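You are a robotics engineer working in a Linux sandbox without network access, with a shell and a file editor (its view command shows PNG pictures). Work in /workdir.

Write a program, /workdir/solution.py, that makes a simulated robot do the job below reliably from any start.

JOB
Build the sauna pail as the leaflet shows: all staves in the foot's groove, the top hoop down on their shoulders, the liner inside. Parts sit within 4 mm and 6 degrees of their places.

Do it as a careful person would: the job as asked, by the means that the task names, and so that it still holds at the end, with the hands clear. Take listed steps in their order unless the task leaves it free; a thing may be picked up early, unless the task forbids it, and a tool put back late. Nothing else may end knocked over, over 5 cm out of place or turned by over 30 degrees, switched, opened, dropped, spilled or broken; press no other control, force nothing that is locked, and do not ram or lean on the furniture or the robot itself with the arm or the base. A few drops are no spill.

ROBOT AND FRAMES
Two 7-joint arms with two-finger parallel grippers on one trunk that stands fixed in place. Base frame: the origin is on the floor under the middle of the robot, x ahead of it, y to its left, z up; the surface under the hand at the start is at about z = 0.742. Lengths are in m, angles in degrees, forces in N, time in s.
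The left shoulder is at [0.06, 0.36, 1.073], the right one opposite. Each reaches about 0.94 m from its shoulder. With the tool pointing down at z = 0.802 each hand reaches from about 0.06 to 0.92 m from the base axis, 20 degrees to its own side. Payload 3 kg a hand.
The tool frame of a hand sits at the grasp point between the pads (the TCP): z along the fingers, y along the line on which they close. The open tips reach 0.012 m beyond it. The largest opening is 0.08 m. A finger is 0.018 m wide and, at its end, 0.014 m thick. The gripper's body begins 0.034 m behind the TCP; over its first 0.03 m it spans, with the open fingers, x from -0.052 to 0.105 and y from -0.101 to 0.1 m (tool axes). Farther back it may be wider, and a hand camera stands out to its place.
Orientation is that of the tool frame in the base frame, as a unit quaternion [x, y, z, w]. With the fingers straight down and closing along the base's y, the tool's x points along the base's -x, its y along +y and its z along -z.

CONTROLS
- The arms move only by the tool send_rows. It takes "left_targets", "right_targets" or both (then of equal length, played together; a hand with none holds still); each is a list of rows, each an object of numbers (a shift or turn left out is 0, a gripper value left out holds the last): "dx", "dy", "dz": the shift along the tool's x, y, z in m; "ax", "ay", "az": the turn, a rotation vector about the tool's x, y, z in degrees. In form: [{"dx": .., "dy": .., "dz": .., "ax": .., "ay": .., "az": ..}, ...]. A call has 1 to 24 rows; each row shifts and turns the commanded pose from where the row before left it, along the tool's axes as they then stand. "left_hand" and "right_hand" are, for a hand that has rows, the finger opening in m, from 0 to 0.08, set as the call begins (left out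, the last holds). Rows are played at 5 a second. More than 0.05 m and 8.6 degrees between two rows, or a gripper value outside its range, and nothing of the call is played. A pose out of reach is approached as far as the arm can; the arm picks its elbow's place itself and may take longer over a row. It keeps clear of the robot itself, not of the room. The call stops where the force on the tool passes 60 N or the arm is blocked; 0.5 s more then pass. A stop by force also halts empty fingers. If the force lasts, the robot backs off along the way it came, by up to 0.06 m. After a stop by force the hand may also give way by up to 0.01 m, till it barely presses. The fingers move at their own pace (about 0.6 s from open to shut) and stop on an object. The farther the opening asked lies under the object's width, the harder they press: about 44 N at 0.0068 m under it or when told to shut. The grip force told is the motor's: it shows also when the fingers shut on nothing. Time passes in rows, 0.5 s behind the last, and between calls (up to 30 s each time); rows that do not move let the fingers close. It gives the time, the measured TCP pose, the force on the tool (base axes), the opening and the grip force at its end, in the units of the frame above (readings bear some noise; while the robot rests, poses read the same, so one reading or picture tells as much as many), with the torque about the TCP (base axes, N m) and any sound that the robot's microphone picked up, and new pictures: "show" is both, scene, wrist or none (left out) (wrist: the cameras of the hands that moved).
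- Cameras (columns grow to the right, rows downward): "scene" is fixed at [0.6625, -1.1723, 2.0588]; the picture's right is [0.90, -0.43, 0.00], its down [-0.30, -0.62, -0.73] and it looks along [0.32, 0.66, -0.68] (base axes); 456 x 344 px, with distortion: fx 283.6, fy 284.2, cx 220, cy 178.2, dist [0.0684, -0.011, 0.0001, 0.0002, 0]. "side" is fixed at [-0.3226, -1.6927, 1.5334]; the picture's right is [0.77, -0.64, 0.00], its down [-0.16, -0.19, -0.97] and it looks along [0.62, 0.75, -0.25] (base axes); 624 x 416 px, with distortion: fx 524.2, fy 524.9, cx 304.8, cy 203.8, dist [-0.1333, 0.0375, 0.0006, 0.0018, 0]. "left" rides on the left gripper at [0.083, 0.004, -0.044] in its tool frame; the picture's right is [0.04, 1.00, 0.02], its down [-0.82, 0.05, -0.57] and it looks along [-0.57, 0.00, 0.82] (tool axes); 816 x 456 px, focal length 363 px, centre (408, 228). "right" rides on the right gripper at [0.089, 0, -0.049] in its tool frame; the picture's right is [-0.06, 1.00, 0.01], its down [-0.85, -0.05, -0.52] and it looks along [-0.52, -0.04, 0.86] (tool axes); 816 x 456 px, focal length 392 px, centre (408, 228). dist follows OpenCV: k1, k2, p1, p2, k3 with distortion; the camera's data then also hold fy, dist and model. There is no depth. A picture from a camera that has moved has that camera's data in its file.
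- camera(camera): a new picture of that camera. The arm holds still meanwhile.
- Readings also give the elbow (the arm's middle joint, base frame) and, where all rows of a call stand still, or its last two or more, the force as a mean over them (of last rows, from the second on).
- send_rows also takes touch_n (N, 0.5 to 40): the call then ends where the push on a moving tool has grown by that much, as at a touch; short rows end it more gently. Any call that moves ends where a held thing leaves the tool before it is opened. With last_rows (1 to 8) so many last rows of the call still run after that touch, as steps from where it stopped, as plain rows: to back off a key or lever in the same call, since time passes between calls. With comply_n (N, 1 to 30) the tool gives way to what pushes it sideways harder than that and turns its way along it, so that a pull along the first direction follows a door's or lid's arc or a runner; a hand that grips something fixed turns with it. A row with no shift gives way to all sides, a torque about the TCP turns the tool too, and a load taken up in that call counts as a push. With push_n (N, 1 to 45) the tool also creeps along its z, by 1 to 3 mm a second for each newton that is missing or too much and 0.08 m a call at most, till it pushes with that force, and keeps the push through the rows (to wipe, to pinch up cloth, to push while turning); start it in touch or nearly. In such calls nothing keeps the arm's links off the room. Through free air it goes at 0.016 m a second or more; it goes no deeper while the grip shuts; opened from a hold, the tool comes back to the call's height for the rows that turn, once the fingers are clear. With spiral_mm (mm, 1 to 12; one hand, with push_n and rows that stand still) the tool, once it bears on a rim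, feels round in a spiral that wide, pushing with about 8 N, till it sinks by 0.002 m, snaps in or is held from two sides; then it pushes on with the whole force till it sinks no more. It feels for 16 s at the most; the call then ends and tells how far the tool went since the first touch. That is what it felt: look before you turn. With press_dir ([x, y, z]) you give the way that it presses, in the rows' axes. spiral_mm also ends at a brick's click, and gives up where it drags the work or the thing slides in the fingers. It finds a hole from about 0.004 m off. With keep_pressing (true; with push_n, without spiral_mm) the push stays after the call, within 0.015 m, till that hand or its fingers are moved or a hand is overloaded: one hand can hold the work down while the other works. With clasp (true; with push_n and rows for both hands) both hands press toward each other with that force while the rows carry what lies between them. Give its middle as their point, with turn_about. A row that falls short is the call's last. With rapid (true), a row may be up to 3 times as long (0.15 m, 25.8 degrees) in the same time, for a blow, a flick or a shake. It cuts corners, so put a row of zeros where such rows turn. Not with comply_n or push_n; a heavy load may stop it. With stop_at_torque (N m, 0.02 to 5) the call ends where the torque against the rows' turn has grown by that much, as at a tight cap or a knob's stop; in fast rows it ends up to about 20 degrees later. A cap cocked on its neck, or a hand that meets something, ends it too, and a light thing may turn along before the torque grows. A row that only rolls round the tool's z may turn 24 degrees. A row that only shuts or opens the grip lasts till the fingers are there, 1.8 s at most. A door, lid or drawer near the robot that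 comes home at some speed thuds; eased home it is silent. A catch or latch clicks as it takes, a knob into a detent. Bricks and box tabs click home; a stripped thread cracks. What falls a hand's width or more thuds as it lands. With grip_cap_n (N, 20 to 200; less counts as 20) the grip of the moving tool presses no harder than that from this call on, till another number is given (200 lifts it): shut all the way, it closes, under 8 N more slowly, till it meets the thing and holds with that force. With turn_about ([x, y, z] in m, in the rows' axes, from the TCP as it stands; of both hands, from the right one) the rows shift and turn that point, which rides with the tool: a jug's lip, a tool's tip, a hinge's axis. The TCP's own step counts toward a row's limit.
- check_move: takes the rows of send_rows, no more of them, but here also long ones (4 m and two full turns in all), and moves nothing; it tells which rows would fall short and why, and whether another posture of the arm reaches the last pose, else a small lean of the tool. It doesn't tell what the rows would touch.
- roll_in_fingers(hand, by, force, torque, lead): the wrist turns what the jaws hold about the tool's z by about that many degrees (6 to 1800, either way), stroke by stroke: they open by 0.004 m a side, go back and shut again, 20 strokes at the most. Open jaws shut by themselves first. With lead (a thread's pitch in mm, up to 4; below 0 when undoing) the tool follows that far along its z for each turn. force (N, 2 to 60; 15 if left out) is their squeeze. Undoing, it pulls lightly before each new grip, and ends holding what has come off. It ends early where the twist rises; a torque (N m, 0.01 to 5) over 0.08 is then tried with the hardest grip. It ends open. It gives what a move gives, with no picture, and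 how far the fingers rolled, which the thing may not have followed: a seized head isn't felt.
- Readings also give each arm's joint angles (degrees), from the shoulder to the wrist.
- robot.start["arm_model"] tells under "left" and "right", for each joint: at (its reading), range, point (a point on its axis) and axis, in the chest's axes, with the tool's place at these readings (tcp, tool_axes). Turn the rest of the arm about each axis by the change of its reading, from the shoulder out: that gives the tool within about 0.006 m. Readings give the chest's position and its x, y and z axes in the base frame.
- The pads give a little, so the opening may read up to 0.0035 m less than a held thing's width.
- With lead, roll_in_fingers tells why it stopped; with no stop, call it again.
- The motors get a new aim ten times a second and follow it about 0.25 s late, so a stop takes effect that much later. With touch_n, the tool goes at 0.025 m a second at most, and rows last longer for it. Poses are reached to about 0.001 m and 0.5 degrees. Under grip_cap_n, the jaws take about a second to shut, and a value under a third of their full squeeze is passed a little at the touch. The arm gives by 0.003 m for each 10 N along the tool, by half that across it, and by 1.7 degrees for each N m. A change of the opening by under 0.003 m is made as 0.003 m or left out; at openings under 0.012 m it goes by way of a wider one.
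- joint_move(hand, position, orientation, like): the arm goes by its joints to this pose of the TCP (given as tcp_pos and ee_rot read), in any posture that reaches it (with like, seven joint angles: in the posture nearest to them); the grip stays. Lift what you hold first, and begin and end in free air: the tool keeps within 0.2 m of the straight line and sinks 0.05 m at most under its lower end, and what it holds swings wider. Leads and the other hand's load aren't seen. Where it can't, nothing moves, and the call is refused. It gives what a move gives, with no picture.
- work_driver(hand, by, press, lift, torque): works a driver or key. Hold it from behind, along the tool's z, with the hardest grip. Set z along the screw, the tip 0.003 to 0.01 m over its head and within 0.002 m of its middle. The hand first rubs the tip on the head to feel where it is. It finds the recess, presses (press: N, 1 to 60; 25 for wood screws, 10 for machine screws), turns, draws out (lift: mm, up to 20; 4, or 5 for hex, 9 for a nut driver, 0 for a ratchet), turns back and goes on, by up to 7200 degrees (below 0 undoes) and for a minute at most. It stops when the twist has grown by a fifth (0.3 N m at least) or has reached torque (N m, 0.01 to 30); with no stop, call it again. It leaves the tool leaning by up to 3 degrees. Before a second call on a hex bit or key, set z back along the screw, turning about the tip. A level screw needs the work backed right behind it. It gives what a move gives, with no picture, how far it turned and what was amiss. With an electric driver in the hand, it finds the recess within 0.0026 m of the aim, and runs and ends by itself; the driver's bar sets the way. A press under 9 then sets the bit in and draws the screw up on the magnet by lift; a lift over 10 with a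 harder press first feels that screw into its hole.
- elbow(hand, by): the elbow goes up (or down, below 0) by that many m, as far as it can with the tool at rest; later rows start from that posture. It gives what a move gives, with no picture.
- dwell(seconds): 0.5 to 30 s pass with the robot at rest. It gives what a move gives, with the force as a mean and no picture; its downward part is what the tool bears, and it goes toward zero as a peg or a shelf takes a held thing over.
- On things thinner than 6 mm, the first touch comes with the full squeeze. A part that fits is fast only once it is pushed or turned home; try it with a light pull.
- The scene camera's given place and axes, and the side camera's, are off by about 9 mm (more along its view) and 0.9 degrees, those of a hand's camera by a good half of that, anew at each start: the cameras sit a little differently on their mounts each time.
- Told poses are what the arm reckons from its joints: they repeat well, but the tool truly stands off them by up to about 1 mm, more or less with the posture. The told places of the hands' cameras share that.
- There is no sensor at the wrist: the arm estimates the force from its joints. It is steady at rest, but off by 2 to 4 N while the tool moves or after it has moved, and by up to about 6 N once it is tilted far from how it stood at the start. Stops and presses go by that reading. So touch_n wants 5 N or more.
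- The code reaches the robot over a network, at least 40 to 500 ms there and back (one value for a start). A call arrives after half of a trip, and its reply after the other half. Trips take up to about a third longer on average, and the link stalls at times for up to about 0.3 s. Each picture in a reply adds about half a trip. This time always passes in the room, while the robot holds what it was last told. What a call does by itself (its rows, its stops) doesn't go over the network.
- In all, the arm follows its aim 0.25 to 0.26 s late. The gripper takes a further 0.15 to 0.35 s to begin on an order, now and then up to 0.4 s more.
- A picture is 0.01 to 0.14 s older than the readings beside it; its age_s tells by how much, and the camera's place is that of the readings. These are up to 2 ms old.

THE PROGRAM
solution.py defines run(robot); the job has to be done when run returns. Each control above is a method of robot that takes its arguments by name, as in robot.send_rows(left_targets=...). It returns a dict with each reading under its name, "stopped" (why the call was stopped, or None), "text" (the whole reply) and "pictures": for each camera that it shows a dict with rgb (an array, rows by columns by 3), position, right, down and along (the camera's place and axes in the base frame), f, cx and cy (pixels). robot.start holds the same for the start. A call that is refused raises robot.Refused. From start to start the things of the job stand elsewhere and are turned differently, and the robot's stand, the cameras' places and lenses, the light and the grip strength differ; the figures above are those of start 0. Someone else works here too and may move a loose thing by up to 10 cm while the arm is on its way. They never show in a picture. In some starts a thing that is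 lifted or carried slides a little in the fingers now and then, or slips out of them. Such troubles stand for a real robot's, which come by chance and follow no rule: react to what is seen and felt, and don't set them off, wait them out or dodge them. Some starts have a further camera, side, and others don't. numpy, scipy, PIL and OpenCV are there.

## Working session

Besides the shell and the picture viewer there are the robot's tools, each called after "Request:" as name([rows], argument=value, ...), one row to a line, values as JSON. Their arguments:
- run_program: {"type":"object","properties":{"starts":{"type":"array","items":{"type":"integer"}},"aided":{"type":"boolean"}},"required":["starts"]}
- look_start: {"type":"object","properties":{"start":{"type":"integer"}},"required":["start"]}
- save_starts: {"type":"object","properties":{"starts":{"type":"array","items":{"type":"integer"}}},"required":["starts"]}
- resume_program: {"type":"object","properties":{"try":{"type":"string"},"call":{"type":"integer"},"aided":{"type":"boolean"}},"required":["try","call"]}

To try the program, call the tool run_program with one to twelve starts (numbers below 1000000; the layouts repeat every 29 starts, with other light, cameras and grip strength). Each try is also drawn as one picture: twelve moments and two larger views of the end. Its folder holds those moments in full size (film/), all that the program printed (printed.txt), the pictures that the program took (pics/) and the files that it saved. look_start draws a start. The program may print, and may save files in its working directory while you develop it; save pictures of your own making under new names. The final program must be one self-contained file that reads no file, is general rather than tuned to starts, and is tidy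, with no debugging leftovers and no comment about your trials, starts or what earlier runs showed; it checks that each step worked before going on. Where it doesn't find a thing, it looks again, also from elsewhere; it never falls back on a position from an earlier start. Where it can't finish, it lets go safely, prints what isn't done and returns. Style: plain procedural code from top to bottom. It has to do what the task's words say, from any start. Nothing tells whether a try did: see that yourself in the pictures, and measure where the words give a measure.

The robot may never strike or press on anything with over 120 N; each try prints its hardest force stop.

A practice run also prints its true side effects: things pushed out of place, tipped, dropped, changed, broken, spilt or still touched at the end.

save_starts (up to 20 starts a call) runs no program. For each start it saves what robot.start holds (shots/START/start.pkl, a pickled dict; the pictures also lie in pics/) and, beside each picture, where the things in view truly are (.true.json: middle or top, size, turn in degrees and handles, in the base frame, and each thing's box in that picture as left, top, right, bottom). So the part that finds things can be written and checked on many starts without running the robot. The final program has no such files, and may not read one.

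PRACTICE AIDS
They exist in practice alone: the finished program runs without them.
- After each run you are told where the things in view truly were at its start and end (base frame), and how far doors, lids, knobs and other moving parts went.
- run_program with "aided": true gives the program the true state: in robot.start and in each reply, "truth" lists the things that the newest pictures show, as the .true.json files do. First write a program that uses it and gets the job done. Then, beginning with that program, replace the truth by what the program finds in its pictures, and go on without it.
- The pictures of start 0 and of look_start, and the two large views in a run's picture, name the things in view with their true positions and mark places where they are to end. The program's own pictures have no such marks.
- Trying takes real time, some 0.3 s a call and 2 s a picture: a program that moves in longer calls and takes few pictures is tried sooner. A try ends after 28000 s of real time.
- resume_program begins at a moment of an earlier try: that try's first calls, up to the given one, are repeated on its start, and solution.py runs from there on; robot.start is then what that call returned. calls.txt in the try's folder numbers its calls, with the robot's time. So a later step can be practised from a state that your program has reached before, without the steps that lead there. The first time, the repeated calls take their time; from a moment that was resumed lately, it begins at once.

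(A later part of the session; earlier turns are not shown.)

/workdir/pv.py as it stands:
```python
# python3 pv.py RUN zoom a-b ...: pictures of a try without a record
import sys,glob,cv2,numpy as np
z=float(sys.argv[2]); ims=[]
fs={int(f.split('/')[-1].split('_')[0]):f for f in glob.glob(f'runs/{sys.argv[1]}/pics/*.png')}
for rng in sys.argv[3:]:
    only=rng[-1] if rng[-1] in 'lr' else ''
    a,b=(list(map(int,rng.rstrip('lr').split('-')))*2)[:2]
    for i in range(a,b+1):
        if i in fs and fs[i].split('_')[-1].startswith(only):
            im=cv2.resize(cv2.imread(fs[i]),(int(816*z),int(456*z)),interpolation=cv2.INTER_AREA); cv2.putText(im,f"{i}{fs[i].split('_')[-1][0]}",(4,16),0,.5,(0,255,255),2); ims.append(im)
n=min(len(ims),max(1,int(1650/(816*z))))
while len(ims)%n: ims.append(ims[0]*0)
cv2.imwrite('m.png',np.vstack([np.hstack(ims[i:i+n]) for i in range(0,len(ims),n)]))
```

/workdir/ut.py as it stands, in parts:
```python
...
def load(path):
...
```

View /workdir/v22.png

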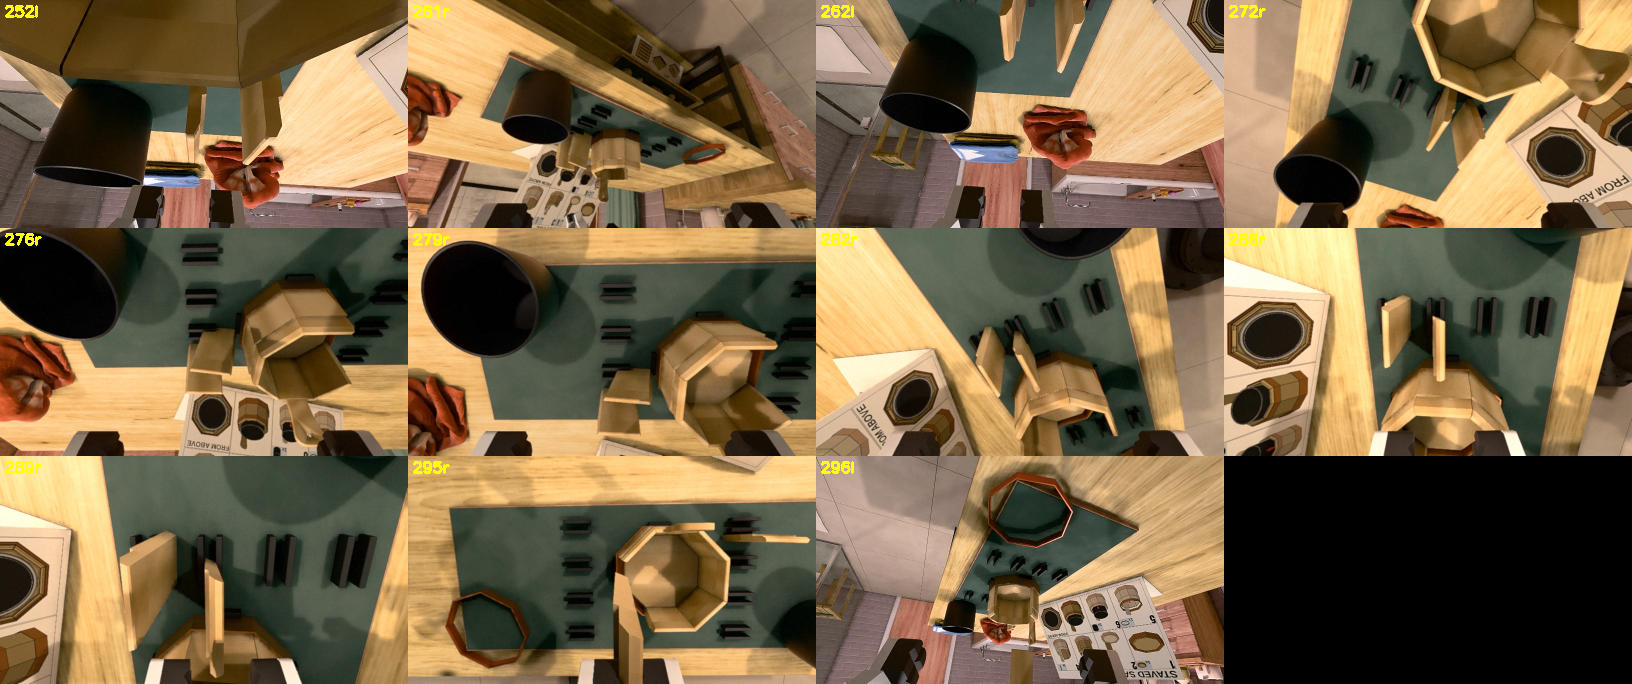

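View /workdir/v25.png

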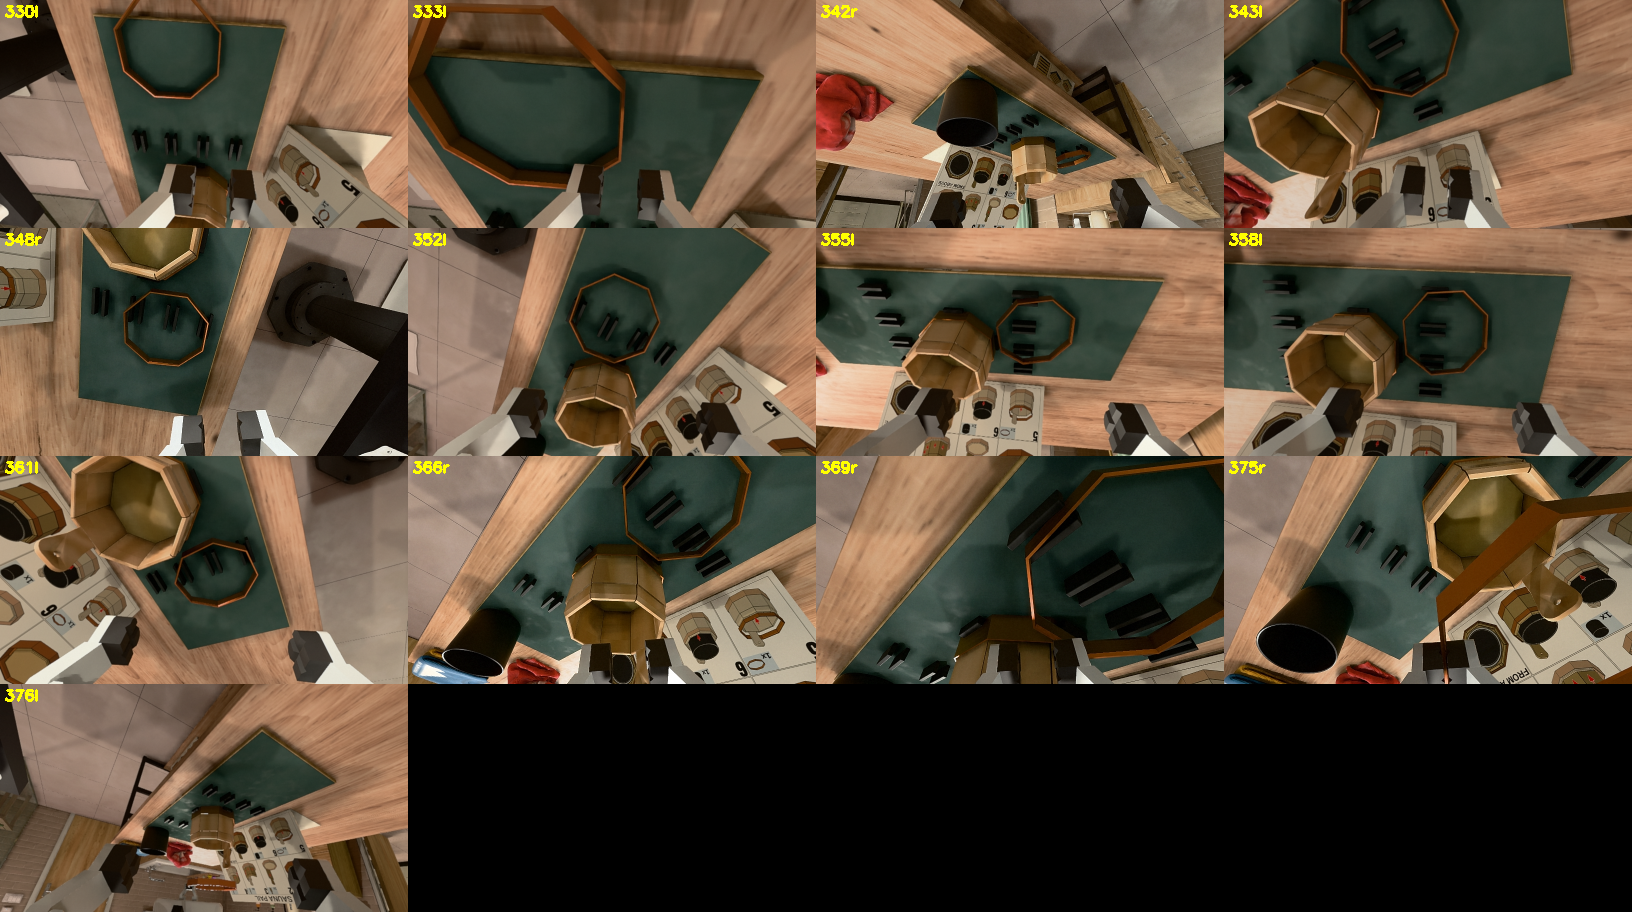

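View /workdir/v28.png

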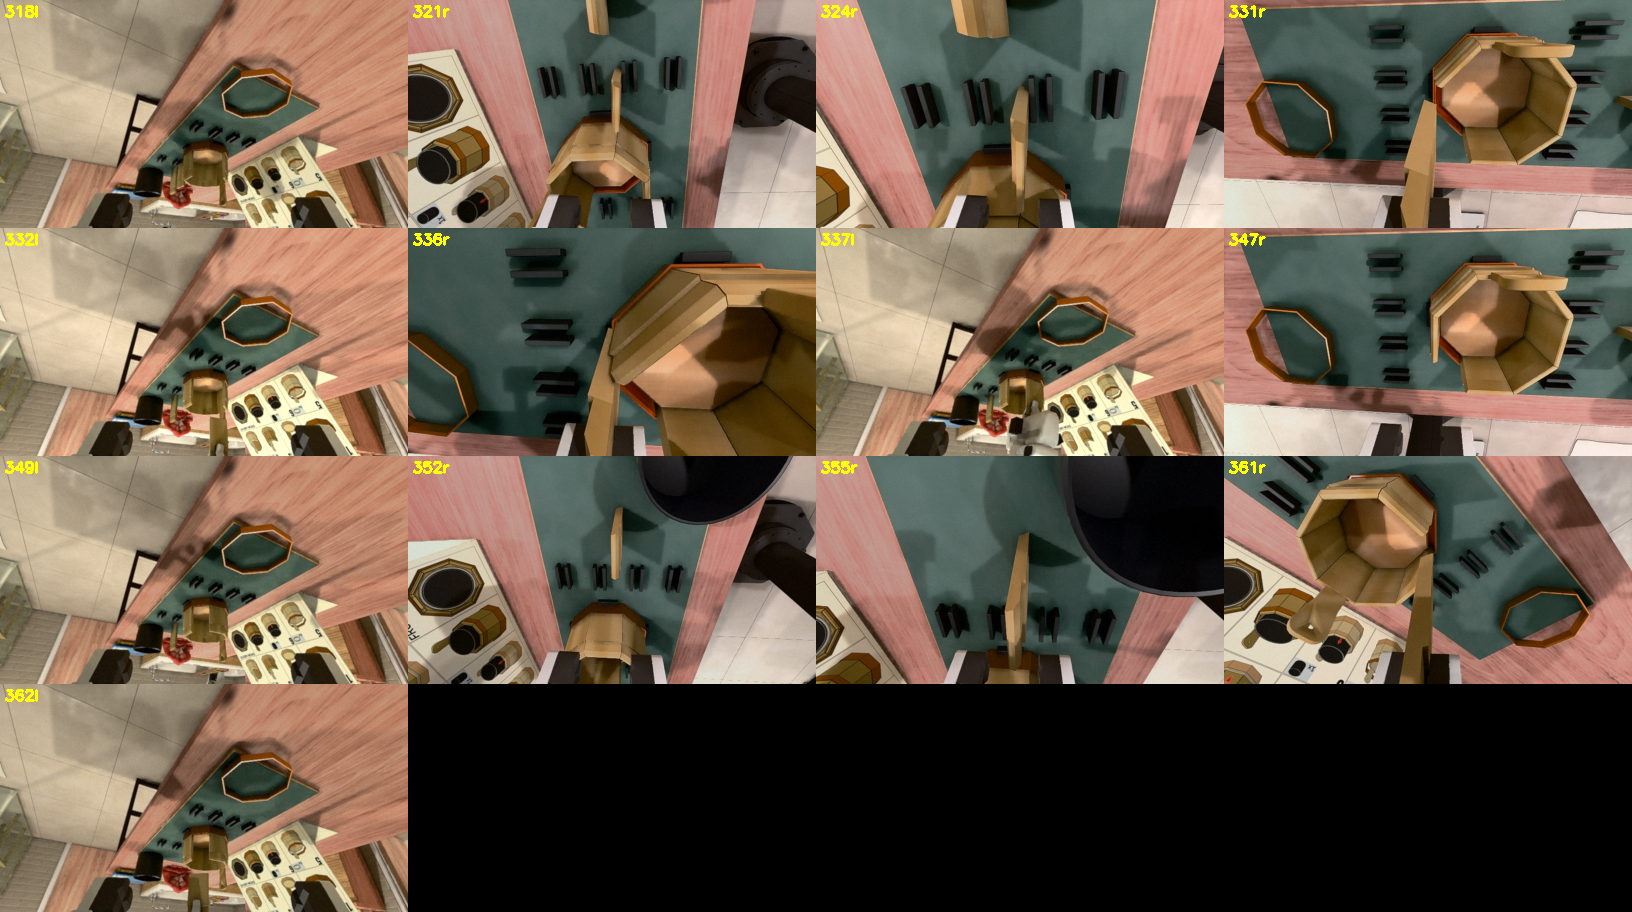

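View /workdir/v27c.png

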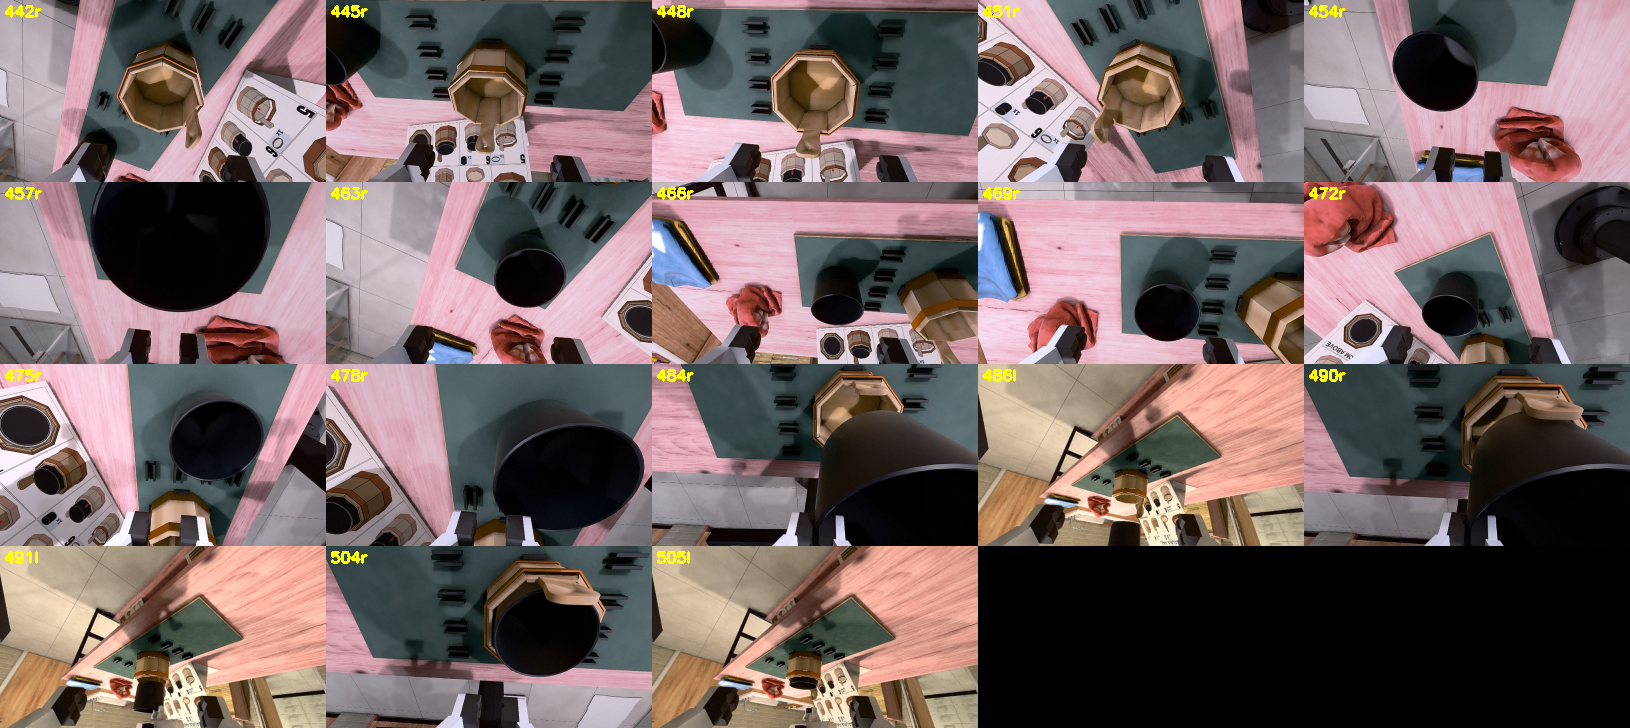

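```bash
cd /workdir && sed -n '78,92p;222,240p' runs/048_start27/calls.txt | tr '\n' ';'; echo; sed -n '345,350p' runs/048_start28/calls.txt | tr '\n' ';'; echo; ls runs/048_start23/pics/*.png | sed 's/.*\///; s/.png//' | sed -n '40,54p' | tr '\n' ' '; python3 pv.py 048_start23 0.4 138-185r && cp m.png a.png; python3 pv.py 048_start26 0.4 440-490r && cp m.png b.png; python3 -c "
import cv2,numpy as np
a,b=cv2.imread('a.png'),cv2.imread('b.png'); w=max(a.shape[1],b.shape[1])
cv2.imwrite('v2326.png',np.vstack([np.pad(x,((0,6),(0,w-x.shape[1]),(0,0))) for x in (a,b)]))"
```

```text
78 185.4 s send_rows;79 189.2 s send_rows;80 190.8 s dwell;81 191.3 s camera;82 192.1 s camera;83 195.8 s send_rows;84 200.2 s send_rows;85 201.8 s dwell;86 202.2 s camera;87 203.1 s camera;88 206.5 s send_rows;89 209.3 s send_rows;90 212.3 s send_rows;91 214.0 s send_rows;92 215.7 s send_rows;222 496.8 s camera;223 500.5 s send_rows;224 502.1 s send_rows;225 503.8 s send_rows;226 508.4 s send_rows;227 509.9 s dwell;228 510.5 s camera;229 511.3 s camera;230 515.3 s send_rows;231 519.9 s send_rows;232 521.4 s dwell;233 521.9 s camera;234 522.6 s camera;235 526.6 s send_rows;236 529.4 s send_rows;237 532.4 s send_rows;238 534.1 s send_rows;239 535.8 s send_rows;240 537.5 s send_rows;
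345 725.6 s send_rows;346 727.0 s dwell;347 727.4 s camera;348 737.8 s send_rows;349 740.4 s send_rows;350 741.8 s dwell;
151_left 154_right 158_right 164_right 165_left 170_right 171_left 177_right 178_left 189_right 190_left 194_right 197_right 203_right 204_left 
```

View /workdir/v2326.png

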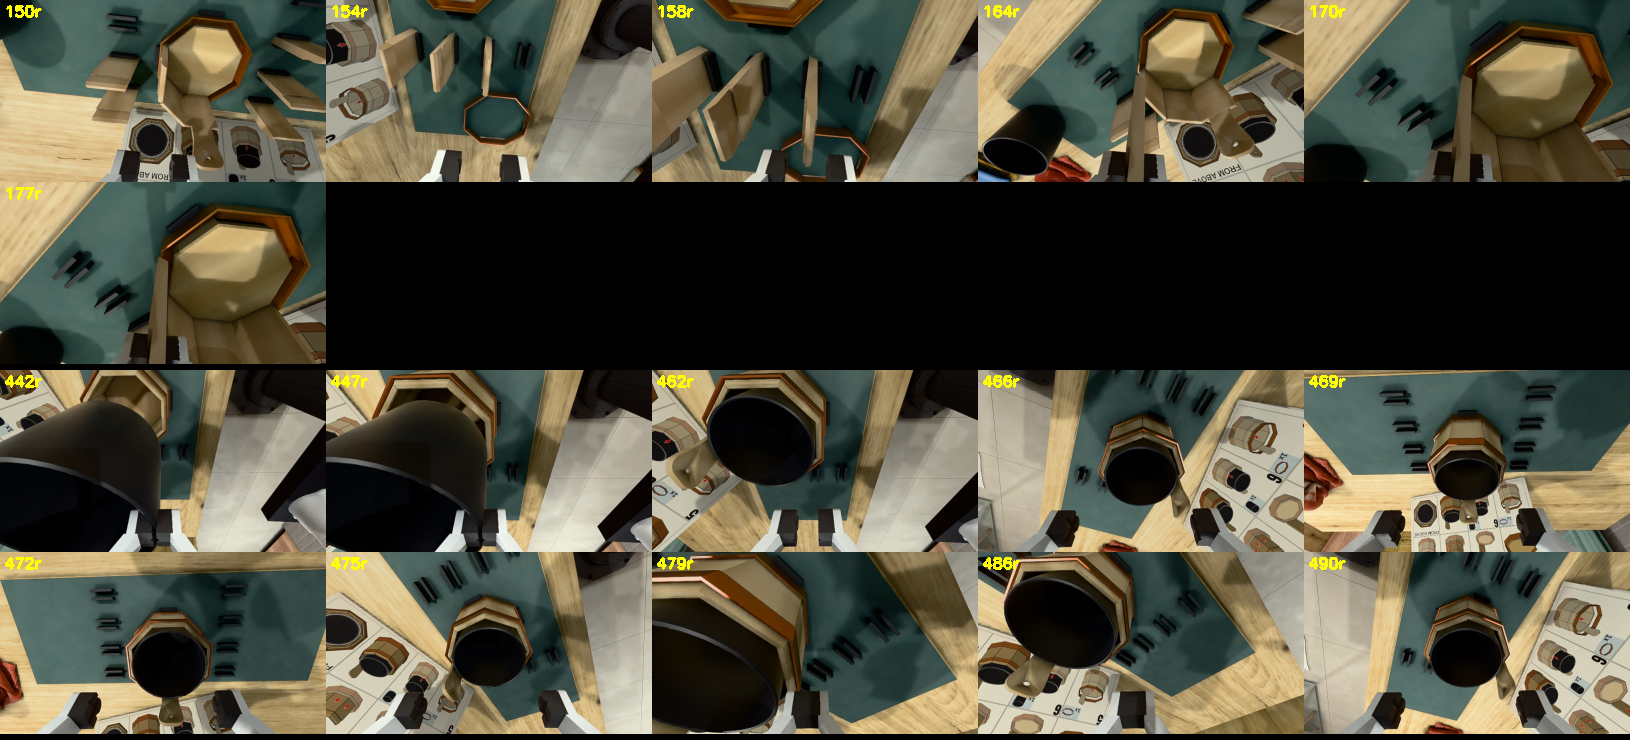

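```bash
cd /workdir && cat > lf2.py <<'E'
import glob,json,io,contextlib,numpy as np,cv2
with contextlib.redirect_stdout(io.StringIO()): from chk import D
tiles=[]
for s,(st,z,h,l) in D.items():
    st=np.array(st,float); a=np.radians(st[0,2]-90); ey=np.array([np.cos(a),np.sin(a),0]); ex=np.array([ey[1],-ey[0],0])
    o=np.r_[st[:,:2].mean(0)/1000,z/1000-0.06]+ey*0.146; up=ey*0.48+np.array([0,0,0.88])
    u,v=np.meshgrid(np.linspace(-0.22,0.22,440),np.linspace(0.27,-0.02,290))
    P=o+u[...,None]*ex+v[...,None]*up; best=(0,None)
    for f in sorted(glob.glob(f'runs/048_start{s}/pics/*_[lr]*.json')):
        if 'true' in f: continue
        c=json.load(open(f)); L=(P-np.array(c['position']))@np.array([c['right'],c['down'],c['along']]).T
        px=L[...,:2]/np.maximum(L[...,2:],.01)*c['f']+[c['cx'],c['cy']]
        ins=((px>=0)&(px<[816,440])).all(-1)[20:270,40:400].mean()
        if ins>best[0]+0.01: best=(ins,f,px)
    im=cv2.remap(cv2.imread(best[1][:-4]+'png'),best[2].astype(np.float32),None,cv2.INTER_CUBIC)
    cv2.putText(im,str(s),(5,15),0,0.6,(0,0,255),2); tiles.append(im)
while len(tiles)%4: tiles.append(0*tiles[0])
cv2.imwrite('m.png',np.vstack([np.hstack(tiles[i:i+4]) for i in range(0,len(tiles),4)]))
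E
python3 lf2.py; grep -n "log(\|true(\|mark(\|JOB\|open(\|truth\|imwrite" solution.py; wc -l solution.py
```

```text
1908 solution.py
```

View /workdir/m.png

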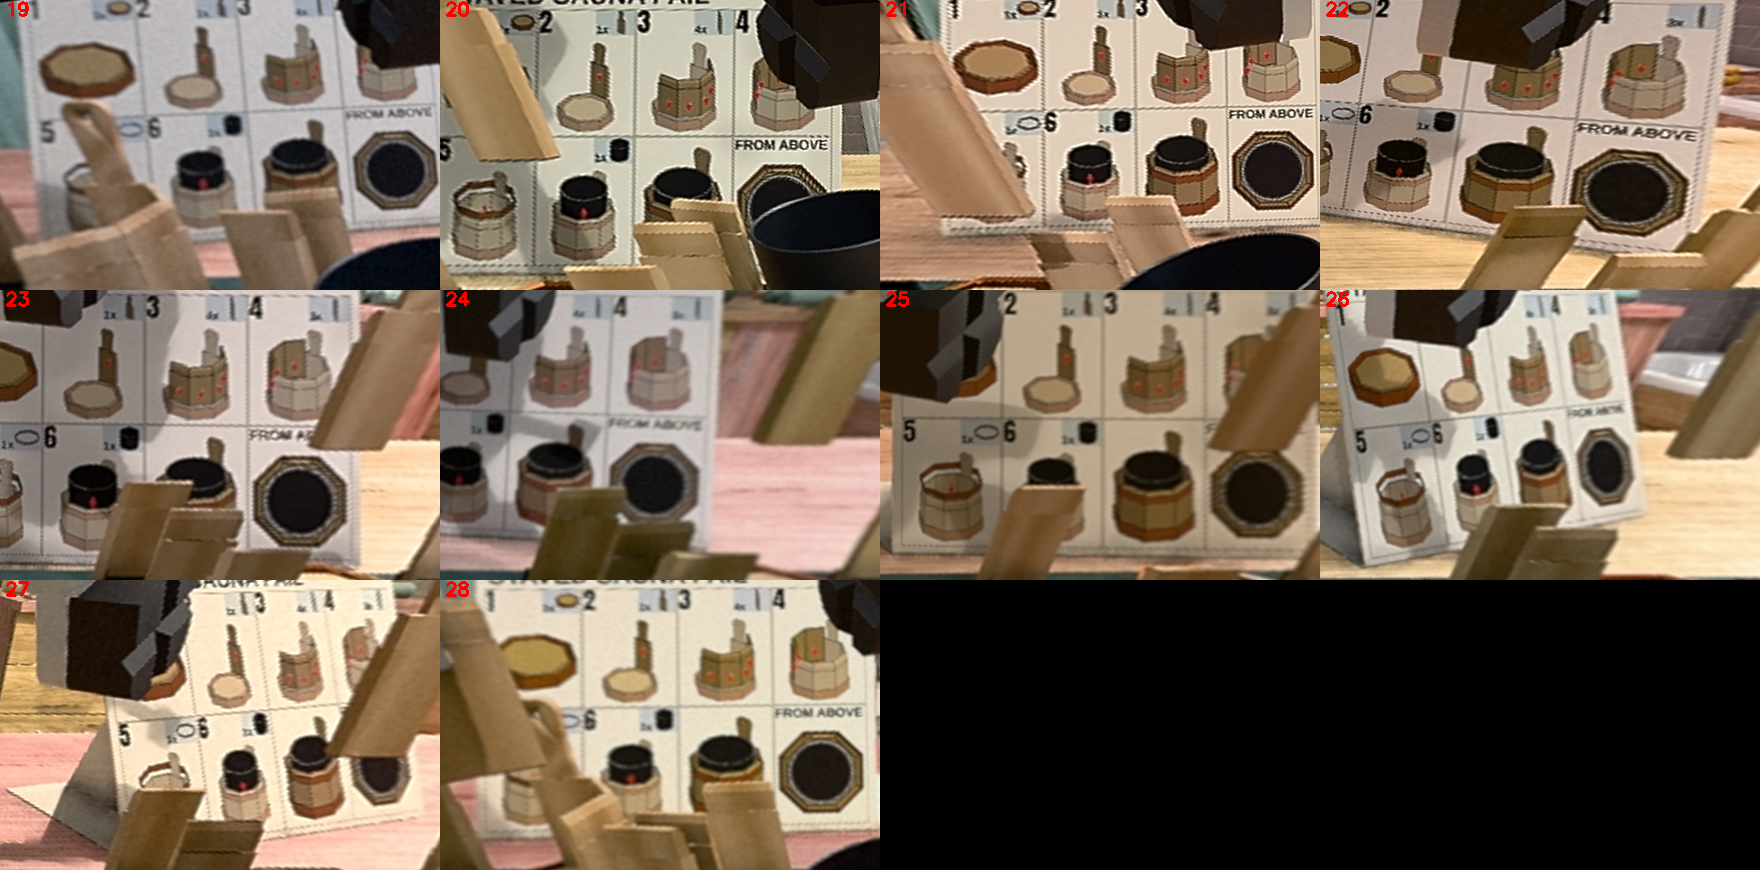

